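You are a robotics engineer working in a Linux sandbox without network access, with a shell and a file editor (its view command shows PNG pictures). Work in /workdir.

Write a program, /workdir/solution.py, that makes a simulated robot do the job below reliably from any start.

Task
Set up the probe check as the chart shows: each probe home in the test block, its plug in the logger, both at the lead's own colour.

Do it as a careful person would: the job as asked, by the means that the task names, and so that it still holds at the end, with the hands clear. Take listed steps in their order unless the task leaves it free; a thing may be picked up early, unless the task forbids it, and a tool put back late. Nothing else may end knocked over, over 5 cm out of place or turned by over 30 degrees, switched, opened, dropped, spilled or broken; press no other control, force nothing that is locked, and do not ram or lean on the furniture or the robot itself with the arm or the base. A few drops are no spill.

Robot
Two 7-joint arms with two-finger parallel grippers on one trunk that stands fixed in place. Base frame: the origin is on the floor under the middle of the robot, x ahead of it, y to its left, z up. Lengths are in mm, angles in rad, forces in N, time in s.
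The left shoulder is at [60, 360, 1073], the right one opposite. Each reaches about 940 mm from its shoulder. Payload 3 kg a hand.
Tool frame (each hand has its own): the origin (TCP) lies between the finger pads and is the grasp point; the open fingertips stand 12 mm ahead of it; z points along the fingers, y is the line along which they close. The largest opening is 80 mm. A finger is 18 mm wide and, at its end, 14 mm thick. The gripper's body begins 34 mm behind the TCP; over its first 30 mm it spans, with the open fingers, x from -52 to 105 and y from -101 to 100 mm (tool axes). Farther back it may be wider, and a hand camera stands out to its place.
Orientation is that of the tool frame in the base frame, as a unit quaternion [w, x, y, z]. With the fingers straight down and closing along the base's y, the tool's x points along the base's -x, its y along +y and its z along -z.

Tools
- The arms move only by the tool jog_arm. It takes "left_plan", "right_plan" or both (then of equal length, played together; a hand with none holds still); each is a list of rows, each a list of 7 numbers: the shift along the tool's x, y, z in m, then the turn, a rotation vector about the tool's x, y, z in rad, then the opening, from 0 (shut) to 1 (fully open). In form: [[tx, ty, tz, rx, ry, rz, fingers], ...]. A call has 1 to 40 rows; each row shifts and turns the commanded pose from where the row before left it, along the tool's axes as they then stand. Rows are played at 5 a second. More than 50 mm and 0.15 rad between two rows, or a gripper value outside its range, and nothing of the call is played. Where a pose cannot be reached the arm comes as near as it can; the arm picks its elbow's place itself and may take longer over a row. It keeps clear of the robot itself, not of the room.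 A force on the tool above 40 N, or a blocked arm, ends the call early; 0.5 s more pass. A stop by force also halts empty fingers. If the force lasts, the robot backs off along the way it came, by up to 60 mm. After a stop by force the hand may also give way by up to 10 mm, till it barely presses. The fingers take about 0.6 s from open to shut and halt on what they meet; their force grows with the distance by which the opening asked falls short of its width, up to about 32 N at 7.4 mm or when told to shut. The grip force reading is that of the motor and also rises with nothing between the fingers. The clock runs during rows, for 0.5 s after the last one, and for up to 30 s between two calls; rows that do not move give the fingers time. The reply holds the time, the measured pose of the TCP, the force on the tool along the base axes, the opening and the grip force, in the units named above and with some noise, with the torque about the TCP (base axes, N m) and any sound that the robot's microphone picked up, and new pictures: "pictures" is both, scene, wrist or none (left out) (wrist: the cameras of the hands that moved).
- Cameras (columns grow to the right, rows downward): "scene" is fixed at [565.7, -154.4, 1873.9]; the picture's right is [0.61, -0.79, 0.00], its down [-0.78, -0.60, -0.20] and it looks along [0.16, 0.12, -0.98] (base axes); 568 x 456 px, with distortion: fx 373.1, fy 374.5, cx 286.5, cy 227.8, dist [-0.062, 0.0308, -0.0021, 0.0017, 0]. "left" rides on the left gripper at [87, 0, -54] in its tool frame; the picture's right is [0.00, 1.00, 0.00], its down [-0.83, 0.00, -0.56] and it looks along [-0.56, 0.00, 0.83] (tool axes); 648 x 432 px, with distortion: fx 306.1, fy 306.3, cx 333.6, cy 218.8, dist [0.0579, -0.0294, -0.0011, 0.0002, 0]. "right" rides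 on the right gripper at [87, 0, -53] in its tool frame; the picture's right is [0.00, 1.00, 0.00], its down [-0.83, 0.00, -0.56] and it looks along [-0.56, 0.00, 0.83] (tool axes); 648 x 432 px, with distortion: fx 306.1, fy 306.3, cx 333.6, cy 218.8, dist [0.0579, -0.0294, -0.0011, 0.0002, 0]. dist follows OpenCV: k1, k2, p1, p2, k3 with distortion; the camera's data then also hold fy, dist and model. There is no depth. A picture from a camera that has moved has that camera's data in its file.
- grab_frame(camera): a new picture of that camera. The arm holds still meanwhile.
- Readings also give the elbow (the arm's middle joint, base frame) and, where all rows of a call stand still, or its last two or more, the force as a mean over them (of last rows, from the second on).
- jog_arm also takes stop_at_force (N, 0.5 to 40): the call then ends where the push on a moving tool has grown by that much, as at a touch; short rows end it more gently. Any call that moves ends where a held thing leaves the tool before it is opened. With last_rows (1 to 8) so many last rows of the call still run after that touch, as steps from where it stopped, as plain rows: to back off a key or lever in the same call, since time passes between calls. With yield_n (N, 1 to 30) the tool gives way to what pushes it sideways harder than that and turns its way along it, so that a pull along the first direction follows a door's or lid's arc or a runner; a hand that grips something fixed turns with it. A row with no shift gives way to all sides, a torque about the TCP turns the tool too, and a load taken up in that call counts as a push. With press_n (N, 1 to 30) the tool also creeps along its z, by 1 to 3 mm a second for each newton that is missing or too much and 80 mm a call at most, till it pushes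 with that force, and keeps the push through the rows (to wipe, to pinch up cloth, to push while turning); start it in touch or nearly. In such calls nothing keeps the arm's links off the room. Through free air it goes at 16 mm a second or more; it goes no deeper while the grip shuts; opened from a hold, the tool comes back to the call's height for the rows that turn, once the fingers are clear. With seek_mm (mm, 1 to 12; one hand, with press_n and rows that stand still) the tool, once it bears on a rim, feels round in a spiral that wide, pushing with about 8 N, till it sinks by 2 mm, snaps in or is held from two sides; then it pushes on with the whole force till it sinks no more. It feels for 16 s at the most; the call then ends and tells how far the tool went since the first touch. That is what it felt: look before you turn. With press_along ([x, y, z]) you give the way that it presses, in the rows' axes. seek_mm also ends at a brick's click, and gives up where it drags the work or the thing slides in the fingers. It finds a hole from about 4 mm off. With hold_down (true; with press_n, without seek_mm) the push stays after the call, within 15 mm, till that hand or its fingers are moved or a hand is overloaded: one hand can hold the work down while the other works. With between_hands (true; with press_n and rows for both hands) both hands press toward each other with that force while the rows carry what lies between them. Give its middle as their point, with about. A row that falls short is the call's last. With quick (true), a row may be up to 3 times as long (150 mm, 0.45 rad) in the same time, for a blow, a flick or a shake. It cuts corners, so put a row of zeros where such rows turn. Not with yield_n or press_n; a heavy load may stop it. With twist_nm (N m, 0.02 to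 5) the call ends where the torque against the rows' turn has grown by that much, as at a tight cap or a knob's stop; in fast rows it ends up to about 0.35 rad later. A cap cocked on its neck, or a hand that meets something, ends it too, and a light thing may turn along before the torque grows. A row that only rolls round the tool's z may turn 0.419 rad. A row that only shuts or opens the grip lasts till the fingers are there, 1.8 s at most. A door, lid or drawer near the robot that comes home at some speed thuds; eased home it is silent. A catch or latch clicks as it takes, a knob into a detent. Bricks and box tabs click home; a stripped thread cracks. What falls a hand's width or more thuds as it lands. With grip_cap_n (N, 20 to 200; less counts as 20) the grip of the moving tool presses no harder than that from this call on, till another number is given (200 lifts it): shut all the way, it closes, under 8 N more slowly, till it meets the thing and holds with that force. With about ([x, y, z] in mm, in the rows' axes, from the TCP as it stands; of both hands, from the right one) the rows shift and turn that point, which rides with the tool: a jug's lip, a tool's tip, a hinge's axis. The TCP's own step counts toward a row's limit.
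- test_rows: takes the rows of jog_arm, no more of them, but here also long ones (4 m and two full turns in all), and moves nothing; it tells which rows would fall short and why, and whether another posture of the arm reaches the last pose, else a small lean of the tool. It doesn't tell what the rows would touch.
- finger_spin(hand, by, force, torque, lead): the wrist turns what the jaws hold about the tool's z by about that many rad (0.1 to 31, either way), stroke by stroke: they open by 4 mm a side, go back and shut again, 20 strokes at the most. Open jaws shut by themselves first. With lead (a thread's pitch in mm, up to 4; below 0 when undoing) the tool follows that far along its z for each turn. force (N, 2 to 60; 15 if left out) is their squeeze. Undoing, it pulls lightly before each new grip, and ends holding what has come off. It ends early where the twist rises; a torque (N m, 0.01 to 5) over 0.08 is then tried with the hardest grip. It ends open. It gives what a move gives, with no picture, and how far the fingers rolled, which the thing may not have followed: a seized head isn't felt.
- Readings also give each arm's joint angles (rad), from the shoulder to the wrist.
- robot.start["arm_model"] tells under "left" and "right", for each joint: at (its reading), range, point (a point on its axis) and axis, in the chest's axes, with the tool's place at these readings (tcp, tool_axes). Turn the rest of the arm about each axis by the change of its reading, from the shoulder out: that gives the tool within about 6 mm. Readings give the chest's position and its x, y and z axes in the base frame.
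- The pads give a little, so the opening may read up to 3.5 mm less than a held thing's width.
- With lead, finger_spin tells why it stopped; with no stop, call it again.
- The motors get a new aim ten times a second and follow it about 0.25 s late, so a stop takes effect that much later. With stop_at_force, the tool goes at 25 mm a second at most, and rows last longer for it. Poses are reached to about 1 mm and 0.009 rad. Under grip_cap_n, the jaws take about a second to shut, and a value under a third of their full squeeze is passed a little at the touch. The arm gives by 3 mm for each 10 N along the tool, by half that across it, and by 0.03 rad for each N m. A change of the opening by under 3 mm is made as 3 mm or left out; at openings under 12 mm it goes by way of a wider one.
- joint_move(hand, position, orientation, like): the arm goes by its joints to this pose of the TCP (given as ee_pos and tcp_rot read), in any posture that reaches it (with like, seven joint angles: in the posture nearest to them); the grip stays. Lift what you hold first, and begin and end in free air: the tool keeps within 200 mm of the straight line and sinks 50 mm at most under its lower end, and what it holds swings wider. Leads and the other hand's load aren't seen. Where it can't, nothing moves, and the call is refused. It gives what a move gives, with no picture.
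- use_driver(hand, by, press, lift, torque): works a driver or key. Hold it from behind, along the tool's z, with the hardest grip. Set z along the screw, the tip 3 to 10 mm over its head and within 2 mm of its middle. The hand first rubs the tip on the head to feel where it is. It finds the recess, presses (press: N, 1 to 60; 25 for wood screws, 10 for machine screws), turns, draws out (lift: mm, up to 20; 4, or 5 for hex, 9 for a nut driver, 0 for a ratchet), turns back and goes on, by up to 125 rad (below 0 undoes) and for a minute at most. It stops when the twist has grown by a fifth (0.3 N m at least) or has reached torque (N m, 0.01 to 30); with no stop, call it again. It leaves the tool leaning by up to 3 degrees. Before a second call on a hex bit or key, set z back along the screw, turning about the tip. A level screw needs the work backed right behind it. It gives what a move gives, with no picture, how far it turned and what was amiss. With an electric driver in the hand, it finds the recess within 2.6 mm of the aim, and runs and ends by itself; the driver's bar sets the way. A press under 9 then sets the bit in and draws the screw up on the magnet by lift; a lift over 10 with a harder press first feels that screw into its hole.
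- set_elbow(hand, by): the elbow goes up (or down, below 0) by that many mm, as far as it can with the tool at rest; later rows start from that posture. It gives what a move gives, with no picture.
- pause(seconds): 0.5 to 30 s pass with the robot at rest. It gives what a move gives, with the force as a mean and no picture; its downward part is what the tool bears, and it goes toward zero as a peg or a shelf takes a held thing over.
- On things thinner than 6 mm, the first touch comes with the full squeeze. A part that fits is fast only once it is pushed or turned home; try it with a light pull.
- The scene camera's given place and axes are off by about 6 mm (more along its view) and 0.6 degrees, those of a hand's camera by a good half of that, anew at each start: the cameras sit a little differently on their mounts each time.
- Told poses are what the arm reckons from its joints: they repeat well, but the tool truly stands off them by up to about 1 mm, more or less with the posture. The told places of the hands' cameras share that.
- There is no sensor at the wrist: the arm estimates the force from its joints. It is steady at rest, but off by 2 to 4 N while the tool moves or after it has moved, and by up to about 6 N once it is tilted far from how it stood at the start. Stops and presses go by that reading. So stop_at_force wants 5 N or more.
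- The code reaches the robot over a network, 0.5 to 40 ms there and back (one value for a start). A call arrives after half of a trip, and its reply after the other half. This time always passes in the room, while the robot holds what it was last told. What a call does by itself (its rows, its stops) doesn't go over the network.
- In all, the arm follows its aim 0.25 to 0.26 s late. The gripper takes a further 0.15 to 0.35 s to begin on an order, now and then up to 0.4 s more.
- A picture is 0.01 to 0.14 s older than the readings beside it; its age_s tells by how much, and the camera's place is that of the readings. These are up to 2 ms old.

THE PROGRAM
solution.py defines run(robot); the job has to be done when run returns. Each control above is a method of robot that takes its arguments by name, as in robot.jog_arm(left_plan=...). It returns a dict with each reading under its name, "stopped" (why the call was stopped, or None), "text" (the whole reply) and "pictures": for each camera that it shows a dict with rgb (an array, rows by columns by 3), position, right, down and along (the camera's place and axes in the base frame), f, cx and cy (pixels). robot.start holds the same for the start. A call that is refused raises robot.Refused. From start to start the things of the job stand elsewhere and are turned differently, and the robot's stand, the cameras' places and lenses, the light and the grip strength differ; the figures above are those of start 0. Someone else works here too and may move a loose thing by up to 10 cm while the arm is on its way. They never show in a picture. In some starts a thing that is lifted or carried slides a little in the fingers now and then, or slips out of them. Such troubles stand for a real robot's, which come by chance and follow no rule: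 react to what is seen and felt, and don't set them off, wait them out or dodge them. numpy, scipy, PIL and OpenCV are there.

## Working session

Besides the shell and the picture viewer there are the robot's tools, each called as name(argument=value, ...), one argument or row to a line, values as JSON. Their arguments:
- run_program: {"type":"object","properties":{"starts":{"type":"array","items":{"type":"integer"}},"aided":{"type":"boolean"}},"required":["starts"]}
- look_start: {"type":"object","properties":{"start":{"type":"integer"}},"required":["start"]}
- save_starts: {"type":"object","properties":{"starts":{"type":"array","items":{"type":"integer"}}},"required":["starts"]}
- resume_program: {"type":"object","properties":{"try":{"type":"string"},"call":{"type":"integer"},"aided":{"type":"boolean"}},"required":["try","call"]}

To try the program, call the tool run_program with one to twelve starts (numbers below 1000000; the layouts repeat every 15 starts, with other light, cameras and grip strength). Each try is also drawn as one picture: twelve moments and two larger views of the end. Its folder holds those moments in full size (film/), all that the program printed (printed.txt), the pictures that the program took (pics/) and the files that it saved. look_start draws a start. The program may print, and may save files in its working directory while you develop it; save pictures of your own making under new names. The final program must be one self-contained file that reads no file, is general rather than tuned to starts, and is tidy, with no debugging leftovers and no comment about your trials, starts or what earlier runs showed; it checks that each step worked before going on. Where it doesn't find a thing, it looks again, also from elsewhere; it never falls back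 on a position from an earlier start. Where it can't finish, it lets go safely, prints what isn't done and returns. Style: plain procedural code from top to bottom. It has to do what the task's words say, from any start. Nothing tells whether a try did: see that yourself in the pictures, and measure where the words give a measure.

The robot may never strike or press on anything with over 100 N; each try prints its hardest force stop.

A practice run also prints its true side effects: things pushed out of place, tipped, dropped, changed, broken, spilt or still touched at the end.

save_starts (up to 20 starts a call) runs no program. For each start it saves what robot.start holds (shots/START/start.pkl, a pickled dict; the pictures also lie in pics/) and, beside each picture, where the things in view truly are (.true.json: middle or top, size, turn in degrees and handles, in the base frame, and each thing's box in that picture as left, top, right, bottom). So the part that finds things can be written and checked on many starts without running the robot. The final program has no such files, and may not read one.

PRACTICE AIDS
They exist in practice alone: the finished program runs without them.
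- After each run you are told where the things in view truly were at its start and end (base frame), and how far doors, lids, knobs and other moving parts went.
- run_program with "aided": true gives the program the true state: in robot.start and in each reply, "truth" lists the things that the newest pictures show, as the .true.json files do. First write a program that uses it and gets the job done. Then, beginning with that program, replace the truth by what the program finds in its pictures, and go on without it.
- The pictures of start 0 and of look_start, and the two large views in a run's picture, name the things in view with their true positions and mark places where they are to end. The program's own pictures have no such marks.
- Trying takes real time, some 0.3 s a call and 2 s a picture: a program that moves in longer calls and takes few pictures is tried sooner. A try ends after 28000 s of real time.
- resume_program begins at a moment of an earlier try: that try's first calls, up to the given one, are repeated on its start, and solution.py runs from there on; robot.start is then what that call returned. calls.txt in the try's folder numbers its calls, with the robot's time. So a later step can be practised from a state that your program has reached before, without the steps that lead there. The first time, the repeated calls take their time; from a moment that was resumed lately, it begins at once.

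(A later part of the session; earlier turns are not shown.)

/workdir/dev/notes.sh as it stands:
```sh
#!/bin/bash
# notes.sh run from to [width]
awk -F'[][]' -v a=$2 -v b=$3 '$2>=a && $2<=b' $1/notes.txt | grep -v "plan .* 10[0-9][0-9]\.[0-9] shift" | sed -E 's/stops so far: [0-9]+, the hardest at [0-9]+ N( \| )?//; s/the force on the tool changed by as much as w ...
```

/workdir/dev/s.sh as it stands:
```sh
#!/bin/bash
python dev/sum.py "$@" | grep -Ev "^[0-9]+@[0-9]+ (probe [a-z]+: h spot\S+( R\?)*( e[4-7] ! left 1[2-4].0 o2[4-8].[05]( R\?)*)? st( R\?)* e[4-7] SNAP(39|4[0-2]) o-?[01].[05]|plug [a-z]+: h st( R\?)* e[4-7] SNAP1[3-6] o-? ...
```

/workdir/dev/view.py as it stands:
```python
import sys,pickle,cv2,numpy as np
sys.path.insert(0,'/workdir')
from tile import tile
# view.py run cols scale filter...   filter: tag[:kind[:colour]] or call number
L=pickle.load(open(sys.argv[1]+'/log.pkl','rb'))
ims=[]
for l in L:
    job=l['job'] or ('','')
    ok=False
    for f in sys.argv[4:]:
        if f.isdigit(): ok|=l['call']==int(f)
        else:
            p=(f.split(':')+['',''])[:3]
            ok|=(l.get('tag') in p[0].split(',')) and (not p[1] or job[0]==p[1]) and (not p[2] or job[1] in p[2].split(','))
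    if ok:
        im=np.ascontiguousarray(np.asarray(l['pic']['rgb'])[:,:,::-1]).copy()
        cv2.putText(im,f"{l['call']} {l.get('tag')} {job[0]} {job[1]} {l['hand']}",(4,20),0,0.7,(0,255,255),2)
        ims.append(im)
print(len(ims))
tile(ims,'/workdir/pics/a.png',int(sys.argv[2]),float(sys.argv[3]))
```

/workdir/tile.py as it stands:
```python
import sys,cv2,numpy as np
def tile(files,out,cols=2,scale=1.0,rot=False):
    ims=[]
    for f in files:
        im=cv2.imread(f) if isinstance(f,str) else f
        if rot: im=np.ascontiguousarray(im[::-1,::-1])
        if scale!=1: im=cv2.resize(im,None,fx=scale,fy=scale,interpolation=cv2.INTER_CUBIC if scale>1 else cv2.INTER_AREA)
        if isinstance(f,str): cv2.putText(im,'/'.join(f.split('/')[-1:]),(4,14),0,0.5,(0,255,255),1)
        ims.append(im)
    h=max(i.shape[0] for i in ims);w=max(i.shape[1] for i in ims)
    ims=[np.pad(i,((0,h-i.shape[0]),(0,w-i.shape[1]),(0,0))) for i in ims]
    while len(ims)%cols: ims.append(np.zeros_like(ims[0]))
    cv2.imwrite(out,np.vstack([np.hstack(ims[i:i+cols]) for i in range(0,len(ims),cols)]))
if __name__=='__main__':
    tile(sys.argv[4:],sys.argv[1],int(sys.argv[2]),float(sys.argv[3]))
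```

```bash
cd /workdir && for r in runs/024*; do echo -n "$r: "; awk '/=====/{k=$3" "$4; n=0} /hold /{if(n++==0 && k ~ /plug/){gsub(/[][]/," "); printf "%s %s | ", substr(k,6,3), $5}}' $r/notes.txt; echo; done
```

```text
runs/024_start61: whi 9.74 | blu 10.53 | red 10.03 | bro 10.79 | pur 10.72 | yel 8.34 | gre 9.47 | ora 9.85 | 
runs/024_start62: 
runs/024_start63: blu 10.46 | whi 10.63 | bro 9.93 | red 10.23 | yel 11.77 | pur 9.29 | ora 9.89 | gre 10.55 | 
runs/024_start66: blu 9.2 | whi 8.39 | bro 8.65 | red 8.69 | yel 9.07 | pur 8.72 | gre 7.94 | ora 8.64 | 
runs/024_start67: blu 9.68 | whi 11.4 | red 9.95 | bro 10.68 | pur 10.1 | ora 10.83 | yel 10.15 | gre 9.63 | 
runs/024_start68: 
runs/024_start70: blu 10.43 | whi 9.85 | bro 10.7 | red 9.17 | pur 8.84 | ora 9.99 | yel 9.55 | gre 10.2 | 
runs/024_start71: blu 9.19 | whi 13.14 | red 9.27 | bro 11.35 | pur 10.5 | ora 11.44 | yel 8.32 | gre 8.45 | whi 12.37 | 
runs/024_start72: blu 9.35 | whi 10.11 | bro 11.25 | red 9.26 | yel 9.31 | gre 11.43 | pur 10.49 | ora 9.91 | 
runs/024_start73: blu 10.03 | whi 10.36 | bro 9.53 | red 9.93 | yel 11.16 | pur 10.42 | ora 9.74 | gre 8.89 | 
runs/024_start74: blu 10.82 | whi 11.14 | bro 9.67 | red 10.53 | yel 11.79 | gre 10.99 | pur 10.01 | ora 15.74 | 
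runs/024_start75: blu 11.93 | whi 8.46 | bro 8.95 | red 10.21 | pur 9.01 | yel 12.81 | gre 10.11 | ora 9.31 | 
```

View /workdir/pics/a.png

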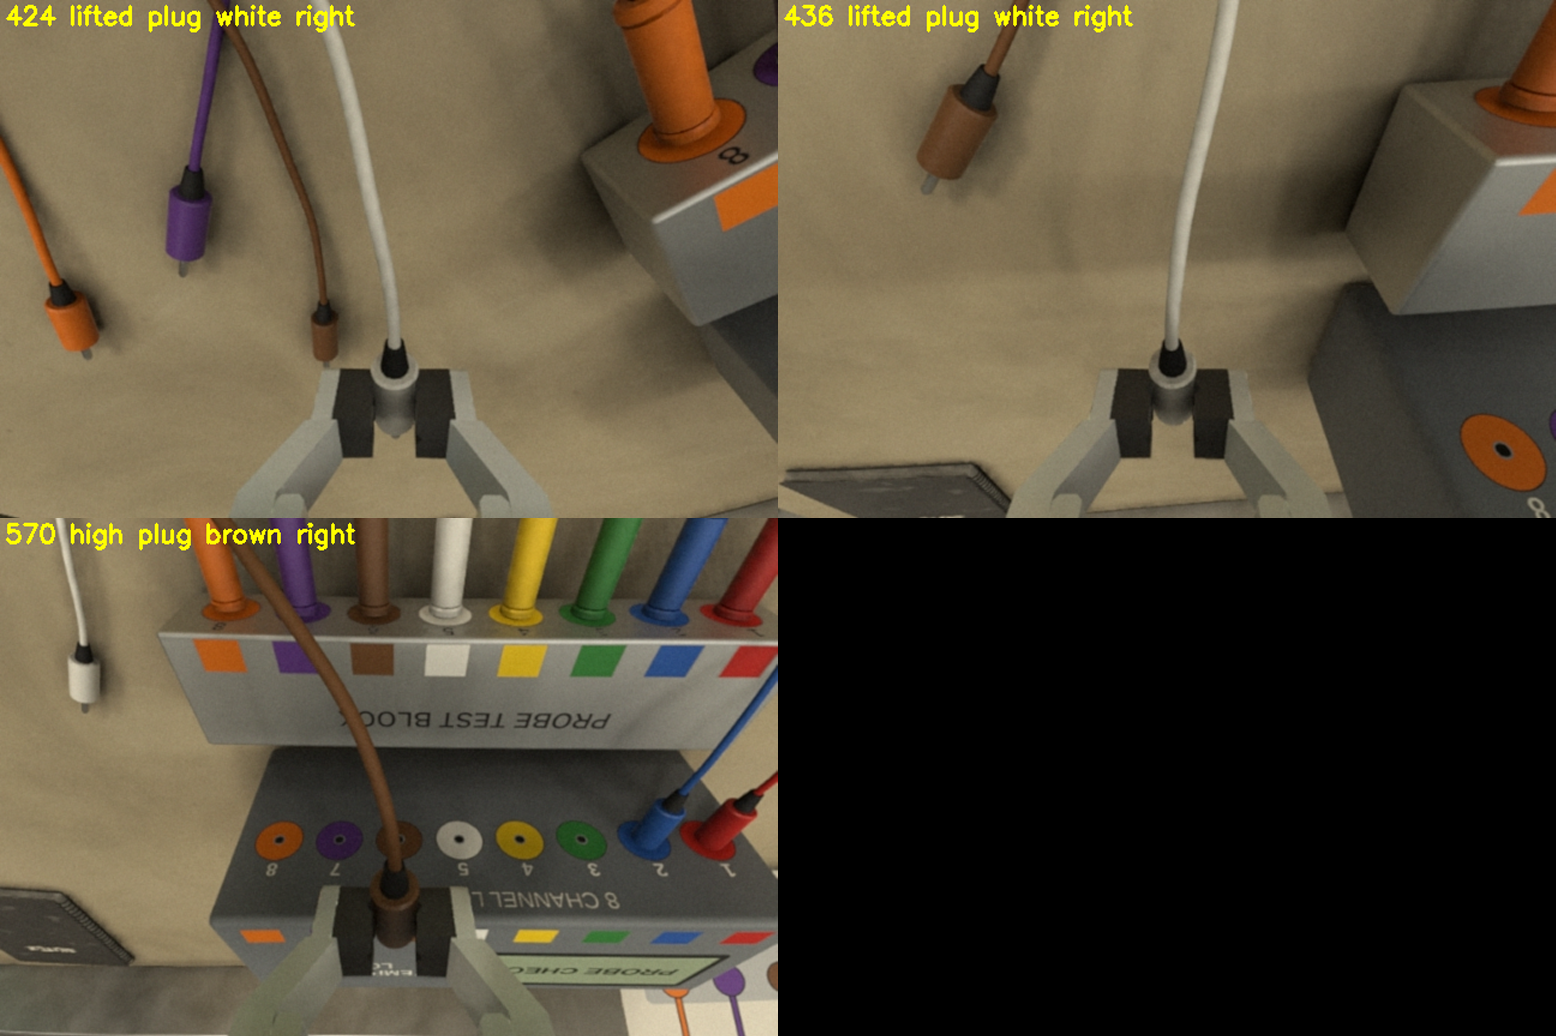

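```bash
cd /workdir && W=330 dev/s.sh runs/024_start74 runs/024_start75 | cut -c1-400; grep -h calibrated runs/024*/notes.txt | sed -E 's/ +/ /g' | cut -c1-70
```

```text
## runs/024_start74
55@135 probe purple: h spot[594,-202],2.4 e1 e5 ! left 13.0 o26.5 st e6 SNAP41 o-1.0
115@265 probe green: h h spot[618,332],0.7 st e6 SNAP41 o-1.0
347@836 probe blue: h spot[608,256],9.7 h st e6 SNAP41 o-1.0
405@1007 plug blue: h ! swing st e5 SNAP16 o-0.5
482@1208 plug red: h ! swing st e5 SNAP15 o-0.5
508@1282 plug yellow: h H? st e5 SNAP15 o-0.5
558@1408 plug purple: h ! aside 79.0 [ -7. -19. 0. h st e5 SNAP15 o-1.0
592@1496 plug orange: h h spot[730,-264],0.7 h st e5 SNAP16 o-0.5
## runs/024_start75
272@649 probe white: h spot[658,-210],2.3 e6 ! left 14.0 o26.0 st e1 e2 e7 F40330 F40338 F40344 F40349 F40354 no48 ! deep 24.0 e5 SNAP40 o-0.5
382@866 probe blue: h spot[816,-372],2.0 h spot[812,-462],1.9 F40410 h spot[656,212],2.1 h ! aside 77.0 [ 5. 16. 0. h st e6 F40466 F40471 F40480 no49 R? ! deep 47.0 e6 SNAP38 o0.0
509@1204 plug blue: h ! swing st e4 SNAP15 o-0.5
536@1281 plug white: h spot[710,-242],3.0 h st e4 SNAP14 o0.0
599@1439 plug red: h ! swing st e5 SNAP15 o-1.0
652@1574 plug yellow: h H? st spot[650,256],4.0 h st e5 F40695 no22 ! deep 10.0 e5 SNAP15 o-0.5
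[8] calibrated left [ -2.68 -4.4 0.22 0.22 0.09 0.3 669.72 -0. 762.63 
[17] calibrated right [ 1.79 -1.53 3.96 -0.25 0.1 -0.11 669.32 0.21 76
[8] calibrated left [ 2.27 0.54 5.76 -0.23 0.33 -0.08 667.88 -4.93 761
[17] calibrated right [ -3.23 -1.34 -3.19 -0.11 -0.05 -0.2 668.18 -7. 
[8] calibrated left [ 0.96 1.07 -3.13 0.15 -0.48 -0.46 668.26 87.44 76
[17] calibrated right [ 0.59 0.06 2.63 -0.04 -0.36 -0.13 669.42 89.11 
[8] calibrated left [ 3.92 0.99 6.04 0.72 -0.06 0.01 685.31 -64.04 762
[17] calibrated right [ -2.22 -3.22 -3.08 0.04 0.09 -0.1 686.48 -63.08
[8] calibrated left [ 0.59 -0.05 0.45 -0.02 -0.27 0.23 669.19 85.94 76
[17] calibrated right [ -2.59 -1. -1.42 0.8 -0.5 -0.02 669.22 86.68 76
[8] calibrated left [ 4.08 1.35 2.09 -0.12 -0.86 0.41 680.65 -19.31 76
[17] calibrated right [ 4.54 1.91 -0.69 0.55 -0.21 0.05 681.42 -18.87 
[8] calibrated left [ 4.04 0.85 4.3 0.67 -0.29 -0.08 669.86 -50.82 761
[17] calibrated right [ -0.97 -2.21 2.17 0.33 0.7 -0.14 670.05 -50.81 
[8] calibrated left [ 0.58 -4.34 -1.37 -0.03 0.35 -0.37 667.64 -7.8 76
[17] calibrated right [ 1.16 -0.49 -6.22 0.08 0. 0.42 667.34 -7.61 761
[8] calibrated left [ -2.93 0.2 1.19 1.13 0.11 -0.35 672.28 -46.43 762
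[17] calibrated right [ -0.85 -2.45 -1.88 0.32 0.31 0.21 671.73 -45.7 
[8] calibrated left [ 2.86 -3.73 0.2 1.02 0.39 -0.09 654.97 -109.71 76
[18] calibrated right [ 0.54 2.29 -1.58 1.09 -0.44 -0.19 656.57 -109.8
[8] calibrated left [ 0.05 -5.87 -2.78 0.27 0.39 -0.61 677.61 39.37 76
[17] calibrated right [ -0.78 1.51 -3.67 0.02 0.36 -0.63 678.22 40.25 
[8] calibrated left [ 1.38 0.03 -3.01 0.57 -0.26 -0.18 661.39 -14.54 7
[17] calibrated right [ -0.23 3.19 0.56 0.19 -0.42 0.47 662.64 -12.51 
```

```bash
cd /workdir && dev/notes.sh runs/024_start75 305 345 200 | grep -v "offset\|row "
```

```text
[305] r 750.7 [576.5 -29.1 768.6] [0.2 14.4 -0.1] err [-0.1 -0. 0.3] F [0.2, 3.3, -3.9] H[-3.1, -2.4, 27.8] o 12.3 
[306] r 752.0 [579.7 -30.6 771.9] [1.2 13.9 0.2] err [0. -0.3 -0.7] F [-0.2, 4.1, -2.7] H[-3.1, -2.4, 27.6] o 12.3 
[306] hold [-7. -0.05 11.14] yaw 0.19 pitch 14.23 share 0.8
[307] r 755.0 [586.3 -30.3 773.2] [1.2 13.9 0.2] err [0.2 0.1 0.1] F [-0.9, 2.9, -2.7] H[-3.2, -2.3, 27.6] o 12.3 
[307] hold [-6.58 -0.03 11.07] yaw 0.07 pitch 14.32 share 0.85
[308] r 757.7 [589.3 -29.7 773.2] [1.2 13.9 0.2] err [-0.1 0.4 -0.] F [-1.9, 1.7, -2.5] H[-3.3, -2.3, 27.8] o 12.3 
[309] r 758.6 [592.3 -30.2 773.4] [1.4 13.9 0.2] err [-0.1 -0.2 0.2] F [-2.2, 3.0, -1.6] H[-3.1, -2.4, 27.4] o 12.3 
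[310] r 760.4 [596. -30. 772.6] [1.3 13.7 0.1] err [-4.4 -0. -0.7] F [-12.4, 2.1, -1.2] H[-2.4, -2.5, 26.9] o 12.3 
[310] hold [-6.73 -0.28 10.95] yaw -0.06 pitch 13.86 share 0.85
[310] entered [1.43 -0.34 -0.47]
[311] r 763.1 [580.7 -30.9 773.3] [1.2 13.9 0.2] err [4.1 -0.4 0.7] F [1.1, 2.5, -2.3] H[-2.9, -2.4, 27.7] o 12.3 
[312] r 764.4 [580.2 -29.9 773.3] [1.6 13.7 -0.1] err [0.7 0.4 0.5] F [0.2, 1.9, -2.6] H[-3.1, -2.4, 27.6] o 12.3 
[312] hold [-7.38 0.12 11.3] yaw -0.07 pitch 13.58 share 0.77
[313] r 767.6 [586.1 -30.9 773.7] [1.7 13.7 -0.1] err [0.2 -0.4 -0.2] F [-1.1, 3.8, -3.8] H[-3.0, -2.5, 27.5] o 12.3 
[313] hold [-6.97 0.24 11.06] yaw -0.01 pitch 13.62 share 0.78
[314] r 770.0 [588.4 -30.3 773.3] [1.7 13.7 -0.1] err [-0.7 0.3 -0.6] F [-0.5, 3.6, -2.6] H[-3.1, -2.4, 27.7] o 12.3 
[315] r 770.9 [592.4 -30.6 774.1] [1.6 13.7 -0.1] err [0.3 -0.1 0.2] F [-1.2, 3.3, -3.4] H[-2.9, -2.5, 27.5] o 12.3 
[316] r 772.7 [596.3 -30.4 773.3] [1.6 13.7 -0.2] err [-3.8 -0.1 -0.7] F [-11.3, 1.3, -1.9] H[-2.3, -2.5, 27.0] o 12.3 
[316] hold [-7.43 -0.1 11.61] yaw -0.09 pitch 13.01 share 0.8
[316] entered [2.37 -0.44 0.91]
[317] r 775.7 [579.9 -31. 774.8] [1.6 13.7 -0.1] err [4. -0.1 1.5] F [0.8, 2.9, -2.4] H[-2.9, -2.3, 27.3] o 12.3 
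[318] r 777.0 [578.4 -30.2 772.7] [1.6 13.1 -0.1] err [-0.6 0.2 -0.5] F [0.5, 2.7, -2.1] H[-2.9, -2.5, 27.5] o 12.3 
[318] hold [-6.98 0.03 11.1] yaw 0.01 pitch 12.93 share 0.8
[319] r 780.0 [587.1 -30.6 772.1] [1.6 13.1 -0.1] err [0.8 -0.3 0.3] F [-0.4, 3.8, -2.2] H[-2.9, -2.4, 27.5] o 12.3 
[319] hold [-5.83 0.05 9.24] yaw -0.16 pitch 10.33 share 0.74
[320] r 782.2 [590.5 -29.9 767.7] [1.6 13.1 -0.1] err [-0.5 0.3 0.2] F [-0.2, 2.5, -1.8] H[-2.8, -2.4, 27.4] o 12.3 
[321] r 783.1 [593.9 -30.3 766.9] [1.6 13.1 -0.1] err [-0.1 -0.2 -0.6] F [-1.4, 3.4, -2.7] H[-2.7, -2.6, 27.5] o 12.3 
[322] r 784.8 [602.5 -30.2 767.8] [1.6 13.2 -0.1] err [0.5 -0.2 0.6] F [-0.7, 3.1, -1.1] H[-2.8, -2.6, 27.6] o 12.3 
[322] hold [-6.3 0.02 8.94] yaw -0.11 pitch 9.67 share 0.74
[322] entered [6.75 -0.18 0.49]
[323] r 787.0 [602.2 -30.1 768.5] [1.8 12.9 -0.2] err [-0.3 0.1 -1.3] F [-1.5, 4.1, -4.3] H[-2.5, -2.8, 27.5] o 12.3 
[324] r 788.1 [606.8 -30. 768.9] [1.6 13. -0.1] err [0.1 -0.1 0.7] F [-2.2, 2.7, -3.9] H[-2.8, -2.6, 27.5] o 12.3 
[325] r 789.2 [609.8 -29.5 769.] [1.6 12.9 -0.2] err [-1.5 0.4 0.3] F [-4.9, 2.0, -2.7] H[-2.6, -2.5, 27.3] o 12.3 
[326] r 790.3 [615.2 -29.6 769.5] [1.6 12.9 -0.1] err [0.9 -0.2 0.6] F [-4.7, 2.6, -1.9] H[-2.6, -2.6, 27.7] o 12.3 
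[327] r 791.5 [617.8 -29.2 769.5] [1.5 12.9 -0.2] err [-1.9 0.3 0.] F [-11.2, 0.0, 0.5] H[-2.0, -2.6, 26.9] o 12.3 
[328] r 792.6 [619.9 -29. 769.7] [1.4 12.7 -0.3] err [-2.4 0.1 0.2] F [-19.9, -0.3, 1.4] H[-1.6, -2.8, 26.6] o 12.3 
[329] r 793.5 [621.6 -29.3 769.5] [1.6 12.6 -0.3] err [-1.3 -0.4 -0.3] F [-22.2, -2.2, 2.9] H[-1.6, -2.5, 26.6] o 12.3 
[331] l 796.2 [689.4 112.7 803.9] [1.8 1. -43.2] err F [-0.8, -5.1, 27.8] o 0.0 
[332] r 797.2 [623.3 -29.5 770.] [1.8 12.5 -0.5] err [-3. -0.1 0.1] F [-7.0, -0.3, 1.6] H[-0.2, -5.2, 27.4] o 12.3 
[333] r 798.1 [623.4 -29.4 770.] [1.9 12.3 -0.7] err [-2.9 0. -0.1] F [-14.3, -2.4, 3.3] H[0.2, -5.2, 27.0] o 12.3 
[334] r 799.0 [623.6 -29.4 769.7] [2. 12. -0.7] err [-2.8 0.2 -0.6] F [-19.3, -2.7, 4.6] H[0.8, -5.3, 26.7] o 12.3 
[335] r 799.9 [627. -30.2 769.5] [2.3 11.8 -0.7] err [0.4 -0.6 -0.6] F [-21.8, -4.0, 4.7] H[0.6, -4.8, 26.9] o 12.3 
[336] r 800.9 [628.6 -30.4 769.2] [2.5 11.7 -0.8] err [-1.4 0.1 -0.8] F [-23.6, -4.6, 4.0] H[0.7, -4.8, 26.7] o 12.3 
[337] r 801.8 [631.3 -31. 769.3] [2.6 11.6 -0.7] err [-0.3 -0.2 -0.3] F [-26.4, -5.8, 4.0] H[0.1, -3.7, 26.6] o 12.6 
[339] l 804.7 [689.7 114.5 803.6] [2. 1. -43.3] err F [-2.6, -4.2, 26.7] o 0.0 
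[340] r 805.6 [634.1 -31.6 769.] [3.3 11.7 -1.] err [-3. -0.1 0.1] F [-7.3, 0.4, 2.1] H[-1.9, -4.3, 26.1] o 12.6 
[341] r 806.5 [634.1 -31.5 769.] [3.3 11.6 -1.1] err [-3. 0. -0.1] F [-15.7, -2.3, 4.4] H[-1.3, -4.3, 25.7] o 12.3 
[342] r 807.4 [634.2 -31.5 769.] [3.5 11.3 -1.1] err [-2.9 0.2 -0.4] F [-23.0, -4.7, 4.5] H[-1.9, -4.0, 27.5] o 12.3 
[343] r 808.4 [636.5 -31.9 768.8] [3.7 11. -1.2] err [-0.7 0. -0.6] F [-24.1, -3.9, 3.5] H[-1.9, -4.0, 27.5] o 12.6 
[345] l 811.2 [690.5 115.9 803.9] [2.1 1.4 -43.5] err F [-1.5, -3.2, 27.8] o 0.0 
```

```bash
cd /workdir && dev/notes.sh runs/024_start75 288 305 200 | grep -v "offset\|row "; dev/notes.sh runs/024_start75 355 382 200 | grep -v "offset\|row " | cut -c1-150; python dev/view.py runs/024_start75 3 0.8 socket,retaken,entered,deep:probe:white
```

```text
[288] l 712.7 [594.9 -31. 770.8] [1.4 16.9 0.] err [-0.1 -0. -0.1] F [-0.5, -3.5, -1.9] o 12.3 
[288] hold [2.99 -1.02 7.34] yaw -0.35 pitch 17.19 share 0.72
[289] l 715.0 [598.5 -30.5 770.6] [1.4 16.9 -0.1] err [0.2 0. -0.3] F [0.2, -3.5, -1.8] o 12.3 
[290] l 715.9 [601.3 -30.2 771.7] [1.4 16.9 -0.1] err [-0. 0.2 0.8] F [-0.6, -3.9, -1.5] o 12.3 
[291] l 717.6 [609.4 -30.7 770.5] [1.4 16.9 0.] err [0.1 -0.6 -0.8] F [-2.4, -2.8, -2.1] o 12.3 
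[291] hold [3.48 -0.69 7.23] yaw -0.08 pitch 17.23 share 0.74
[291] entered [5.53 0.18 -0.46]
[292] l 720.3 [617.5 -30. 770.5] [1.3 16.9 -0.1] err [0.1 0.5 0.] F [-2.1, -3.2, -0.4] o 12.3 
[292] ! left 14.0
[293] l 721.8 [617.5 -30.4 770.5] [1.3 16.9 -0.1] err F [-1.6, -4.2, -0.3] o 22.1 
[294] l 723.1 [602.2 -30.7 818.6] [1.3 16.9 -0.1] err [-0.8 -0. 0.3] F [-0.5, -2.8, 0.1] o 22.4 
[295] l 727.1 [388.9 449.3 1029.4] [0.2 0.1 -0.2] err [-1.1 -0.7 -0.6] F [0.0, -1.9, -0.8] o 22.4 
[296] l 728.8 [388.8 449.2 1029.8] [0.1 0.2 -0.3] err F [-1.2, -0.3, 1.4] o 22.4 
[296] ! posture -0.733 -0.154
[297] r 733.6 [624.9 -32.7 823.] [1.2 12.2 -0.2] err [-0.3 -1.4 -2.] F [-0.7, 2.6, -2.4] o 50.1 
[297] in socket white probe 26.0 [-1.09 2.3] [616.93 -28.59 760.88] 1.06
[298] r 735.5 [603.4 -29.1 789.3] [0.2 14.2 -0.1] err [0.2 -0.4 0.1] F [0.1, 2.9, -1.4] o 21.0 
[299] r 737.3 [608.8 -27.7 768.1] [0.2 14.2 -0.1] err [0.2 0.9 0.2] F [-0.2, 2.0, -2.1] o 21.0 
[300] r 739.0 [608.8 -28.2 768.2] [0.2 14.2 -0.1] err F [0.1, 2.5, -2.4] o 12.3 
[301] r 740.1 [608.8 -28.3 768.2] [0.2 14.2 -0.1] err F [0.0, 2.6, -2.3] o 12.3 
[301] hold [-6.43 -0.12 11.06] yaw 0.02 pitch 14.02 share 0.83
[301] steady [688.45 112.17 805.48] 142 0 28 159.33121543369168
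[302] l 745.1 [688.1 118.6 813.6] [1.4 -0.2 -42.5] err [-0.2 0.4 -1.9] F [-2.1, -1.9, 0.5] o 0.0 
[304] l 748.8 [688.2 112.3 803.7] [1.5 0.6 -42.9] err F [-3.3, -2.3, 27.6] o 0.0 
[305] r 750.7 [576.5 -29.1 768.6] [0.2 14.4 -0.1] err [-0.1 -0. 0.3] F [0.2, 3.3, -3.9] H[-3.1, -2.4, 27.8] o 12.3 
[355] l 822.4 [691.6 117.5 803.8] [2.3 1.8 -43.9] err F [-3.5, -2.5, 28.1] o 0.0 
[356] r 823.4 [642.8 -32.7 767.9] [6.3 9.3 -2.1] err [-3. -0.1 -0.1] F [-6.6, 0.6, 1.9] H[-3.1, -2.5, 27.8] o 12.3 
[357] r 824.3 [642.9 -32.6 767.9] [6.4 9.1 -2.2] err [-2.9 0. -0.1] F [-15.3, -2.2, 4.5] H[-2.3, -2.6, 27.2] o 12.3 
[358] r 825.2 [642.9 -32.6 767.9] [6.6 8.8 -2.2] err [-3. 0.1 -0.4] F [-24.4, -3.3, 5.2] H[-1.8, -2.7, 26.8] o 12.3 
[359] r 826.1 [644.2 -32.6 767.6] [6.6 8.4 -2.3] err [-1.7 0.3 -0.8] F [-30.4, -3.3, 4.2] H[-1.4, -2.8, 26.4] o 12.3 
[359] not snapped [47.63 1.52 -5.46]
[360] r 827.3 [644.2 -32.6 767.6] [6.6 8.4 -2.3] err F [-30.5, -3.1, 4.4] H[-1.5, -2.8, 26.6] o 12.3 
[360] hold [-0.41 0.35 7.02] yaw 0.51 pitch 9.82 share 0.74
[360] ! deep 24.0
[361] r 833.1 [613.1 -37.7 768.3] [5.9 9.4 -2.] err [10.4 0.5 0.7] F [0.0, 2.7, -2.9] H[-2.8, -2.7, 27.7] o 12.3 
[362] r 835.2 [606.2 -38.9 770.] [6.9 9.8 -0.2] err [0.7 -0.3 -0.6] F [0.5, 4.1, -2.4] H[-3.3, -2.4, 28.1] o 12.3 
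[362] hold [-0.18 -0.04 6.15] yaw 0.65 pitch 9.86 share 0.82
[363] r 838.0 [612.5 -37.3 769.6] [6.9 9.8 -0.2] err [-0.1 0.2 -0.2] F [-1.4, 2.8, -4.0] H[-3.1, -2.6, 28.0] o 12.3 
[363] hold [-0.2 0.05 6.27] yaw 0.57 pitch 9.85 share 0.78
[364] r 840.5 [615.3 -37.1 769.2] [6.9 9.8 -0.2] err [-0.3 0. -0.6] F [-1.2, 3.6, -3.4] H[-3.0, -2.6, 28.0] o 12.3 
[365] r 841.5 [619.3 -36.6 770.3] [6.9 9.8 -0.2] err [0.8 0.1 0.5] F [-1.6, 2.3, -3.4] H[-3.2, -2.4, 28.1] o 12.3 
[366] r 843.2 [625.8 -35.4 768.9] [7. 9.5 -0.4] err [-0.7 0.2 -1.1] F [-1.6, 3.3, -5.0] H[-3.1, -2.5, 28.0] o 12.3 
[366] hold [0.14 -0.11 6.03] yaw 0.38 pitch 10.36 share 0.74
[366] entered [4.93 0.09 -1.55]
[367] r 845.3 [625.8 -35.4 768.9] [7. 9.5 -0.4] err [0. 0. 0.9] F [-1.8, 3.3, -5.3] H[-3.2, -2.5, 28.0] o 12.3 
[368] r 846.4 [630.5 -35. 769.] [7. 9.8 -0.3] err [0.2 -0.2 0.3] F [-0.3, 2.9, -2.4] H[-3.0, -2.5, 27.8] o 12.3 
[369] r 847.5 [635. -34.2 768.8] [7.2 9.8 -0.2] err [0. 0.2 -0.2] F [-1.3, 3.1, -2.1] H[-3.0, -2.5, 27.9] o 12.3 
[370] r 848.6 [637.2 -34.1 769.1] [7. 9.8 -0.3] err [-2.3 -0.5 0.3] F [-6.2, 2.1, -1.3] H[-2.7, -2.5, 27.7] o 12.3 
[371] r 849.8 [642.6 -33.3 769.] [7.3 9.6 -0.3] err [0.9 0.2 -0.1] F [-3.4, 3.0, -2.8] H[-2.9, -2.5, 27.8] o 12.3 
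[372] r 850.9 [644.4 -33.1 768.7] [7.2 9.6 -0.4] err [-2.7 -0.4 -0.3] F [-12.3, 0.2, -1.3] H[-2.3, -2.6, 27.3] o 12.3 
[373] r 851.8 [649. -32.6 768.6] [7.3 9.8 -0.3] err [1.6 0.1 -0.1] F [-8.6, 2.2, -2.3] H[-2.4, -2.7, 27.5] o 12.3 
[374] r 852.7 [652.2 -32.1 768.5] [7.2 9.8 -0.3] err [0.2 0.1 -0.1] F [-8.6, 2.0, -1.6] H[-2.6, -2.6, 27.6] o 12.3 
[375] r 853.6 [654.9 -31.8 768.4] [7.2 9.8 -0.3] err [-0.3 -0.1 -0.1] F [-7.7, 2.5, -1.5] H[-2.5, -2.6, 27.5] o 12.3 
[376] r 854.6 [657.9 -31.3 768.5] [7.2 9.8 -0.3] err [0. 0.1 0.1] F [-8.8, 2.3, -2.4] H[-2.6, -2.5, 27.6] o 12.3 
[377] r 855.5 [660.8 -30.8 768.6] [7.2 9.6 -0.3] err [-0.1 0.1 0.1] F [-10.1, 1.6, -2.7] H[-2.5, -2.7, 27.6] o 12.3 heard: snap | 
[377] pushed [40.25 0.03 -1.72]
[378] r 857.4 [660.6 -30.5 768.4] [7. 9.8 -0.1] err F [-1.4, 2.8, -2.3] H[-2.9, -2.5, 27.9] o 18.5 
[379] l 859.4 [685. 179.5 875.7] [2.5 1.6 -43.6] err [-2.2 -0.2 -12.9] F [-1.7, -4.0, -1.5] o 0.0 
[380] r 861.4 [652.9 -31.2 818.3] [7. 9.8 -0.1] err [0.3 0.1 1.4] F [-0.9, 2.7, -3.0] o 18.5 
[381] l 864.4 [389.4 450. 1029.5] [-0.2 0. -0.5] err [-0.6 0. -0.5] F [0.6, -1.2, 1.0] o 0.0 
[382] r 865.7 [643.9 -33.8 825.6] [8.1 11.8 -0.1] err [-0.3 -0.2 -0.3] F [0.5, 3.5, -2.4] o 50.4 
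[382] in socket white probe -0.5 [0. 0.] [661. -31.17 763.1] 0.88
[382] ===== probe blue 865.7
9
```

View /workdir/pics/a.png

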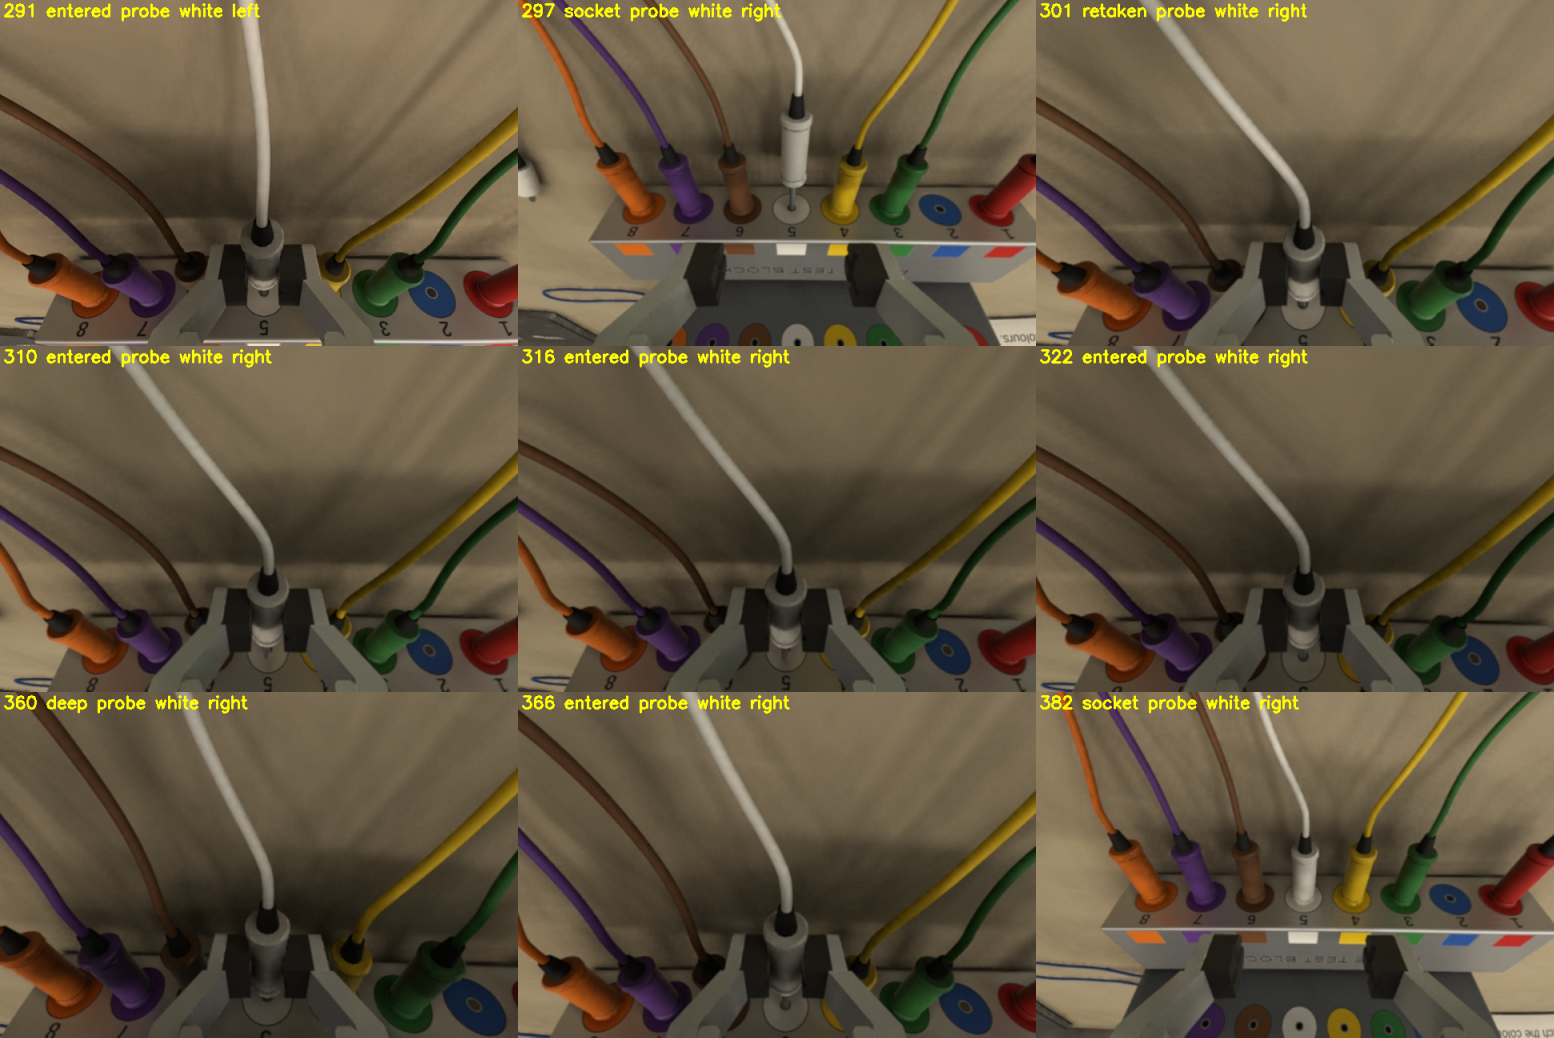

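```bash
cd /workdir && dev/notes.sh runs/024_start75 447 468 200 | cut -c1-170; cat dev/pushes.py
```

```text
[447] l 1077.1 [598.1 59. 756.1] [5. 11.7 -0.3] err [0.3 -0. 1.5] F [-0.2, -0.9, 4.3] o 25.2 
[448] l 1078.8 [598.6 58.4 756.4] [5.1 11.8 -0.5] err F [0.9, -1.8, 4.0] o 12.3 
[449] l 1080.9 [594.1 58.9 814.9] [5. 11.7 -0.3] err [-0.4 0.7 -1.1] F [-0.6, -2.4, -1.9] o 12.3 
[449] hold [2.13 -0.94 9.05] yaw -0.02 pitch 10.84 share 0.8
[450] l 1084.2 [578.6 55.7 837.9] [8.1 10.8 -0.1] err [-0.5 0.4 0.] F [0.8, -1.9, -0.2] o 12.3 
[450] row (([-1.18, -2.4 , -1.35, 0.]), 243)
[450] hold [1.89 -0.91 9.5] yaw 0.03 pitch 10.48 share 0.88
[450] steady [710.54 -109.82 806.2] 182 24 18 170.03856331642703
[451] r 1089.5 [712.9 -115.4 818.3] [7.8 24.2 38.9] err [1.5 0.4 2.1] F [0.6, 3.2, -3.6] o 0.0 
[452] r 1091.3 [710.4 -109.9 806.6] [7.9 23.9 38.5] err [-0.1 -0.1 6.4] F [0.9, 2.7, -2.0] o 0.0 stopped in row 6 (right hand): TOUCH
[453] r 1093.2 [710.1 -110. 806.1] [8. 24.9 38.3] err F [-0.4, 4.5, 26.4] o 0.0 
[454] l 1096.2 [592. 55.4 772.3] [7.9 10.4 0.1] err [-0.5 0.6 0.4] F [-1.0, -1.7, -1.3] H[-0.4, 4.5, 26.5] o 12.3 
[454] row (([0.03, -0.21, 0.12, -0.]), 96)
[454] hold [2.35 -0.96 9.13] yaw -0.06 pitch 10.37 share 0.8
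[454] offset [-15.99 0.71 0.51] [-0.03 -0.02]
[455] l 1100.1 [600.2 55.4 770.6] [7.9 10.2 0.1] err [0.2 -0.4 -1.2] F [-1.0, -1.8, -0.1] H[-0.4, 4.5, 26.3] o 12.3 
[455] row (([0.01, 0.09, 0.05, -0.]), 89)
[455] hold [2.72 -0.69 8.86] yaw 0.02 pitch 10.81 share 0.83
[455] offset [-8.37 -0.16 -1.63]
[456] l 1102.6 [603.7 56.4 772.3] [7.9 10.4 0.1] err [0.2 0.4 0.1] F [-2.0, -2.1, -1.3] H[-0.4, 4.5, 26.2] o 12.3 
[456] offset [-4.74 0.35 0.19]
[457] l 1103.5 [606.6 56.3 772.] [7.9 10.4 0.1] err [0.1 -0.1 -0.1] F [-1.4, -1.3, -0.8] H[-0.3, 4.5, 26.0] o 12.3 
[457] offset [-1.89 -0.15 -0.11]
[458] l 1105.3 [614.1 57.8 772.] [7.9 10.2 0.1] err [-0.3 0.3 -0.1] F [-1.5, -0.2, -2.5] H[-0.5, 4.5, 26.4] o 12.3 
[458] row (([0.09, 0.22, 0.08, -0.]), 72)
[458] hold [2.13 -0.9 8.81] yaw 0.08 pitch 10.18 share 0.88
[458] entered [6.14 -0.04 0.51]
[459] l 1107.5 [614.1 57.8 772.] [7.9 10.2 0.1] err [0. 0. -0.1] F [-1.5, -0.4, -2.6] H[-0.5, 4.4, 26.4] o 12.3 
[460] l 1108.6 [618.8 58.4 772.2] [7.9 10.2 0.1] err [0.2 -0. 0.2] F [-2.5, -1.0, -3.5] H[-0.6, 4.6, 26.3] o 12.3 
[461] l 1109.7 [622.8 58.7 772.1] [7.9 10.2 0.1] err [-0.5 -0.3 -0.] F [-3.6, -1.4, -2.8] H[-0.4, 4.5, 26.3] o 12.3 
[462] l 1110.8 [625.5 59. 772.3] [8. 10.2 0.2] err [-1.8 -0.3 0.2] F [-9.0, -0.1, -0.6] H[0.0, 4.5, 26.0] o 12.3 
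[463] l 1112.0 [631. 59.9 771.8] [8. 10.2 0.2] err [1. 0.3 -0.5] F [-5.2, -1.0, -1.9] H[-0.3, 4.4, 26.1] o 12.3 
[464] l 1112.9 [631. 59.8 771.8] [8. 10.3 0.3] err [-3. -0.5 0.] F [-11.7, -0.2, -0.2] H[0.2, 4.4, 25.8] o 12.3 
[465] l 1113.8 [633.7 60.5 771.1] [7.9 10.1 0.3] err [-0.3 0.3 -0.7] F [-13.0, -0.1, 0.6] H[0.5, 4.6, 25.8] o 12.3 
[466] l 1114.8 [637.4 61.2 770.9] [7.6 10. 0.3] err [0.7 0.3 -0.2] F [0.2, -0.6, -1.0] o 12.3 stopped in row 2 (right hand): the force on the tool passed its limit at 40 
[467] r 1116.7 [710.1 -110.4 806.2] [7.9 25.7 38.5] err F [-3.3, 4.8, 27.8] o 0.0 
[468] l 1117.6 [637. 61.1 770.9] [7.6 10. 0.5] err [-3. -0.5 0.] F [-4.9, 0.8, -0.5] H[-2.8, 4.8, 27.4] o 12.3 
import sys,re
lines=open(sys.argv[1]+'/notes.txt').read().split('\n')
import pickle
L=pickle.load(open(sys.argv[1]+'/log.pkl','rb'))
tags={l['call']:l.get('tag') for l in L}
on=False
for l in lines:
    m=re.match(r'\[(\d+)\]',l)
    if not m: continue
    c=int(m.group(1))
    if '=====' in l or 'hoist' in l or (' row ' in l and tags.get(c)=='near'): print(l[:150])
    if tags.get(c)=='near': on=True;c0=c
    if tags.get(c) in('home','stuck'): on=False
    if on and c>c0+1 and ' F ' in l:
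        print('   ',re.sub(r'\s+',' ',l)[:170].split(']',1)[1].split('[',1)[1].split(']')[0], l[l.index('err'):][:90])
```

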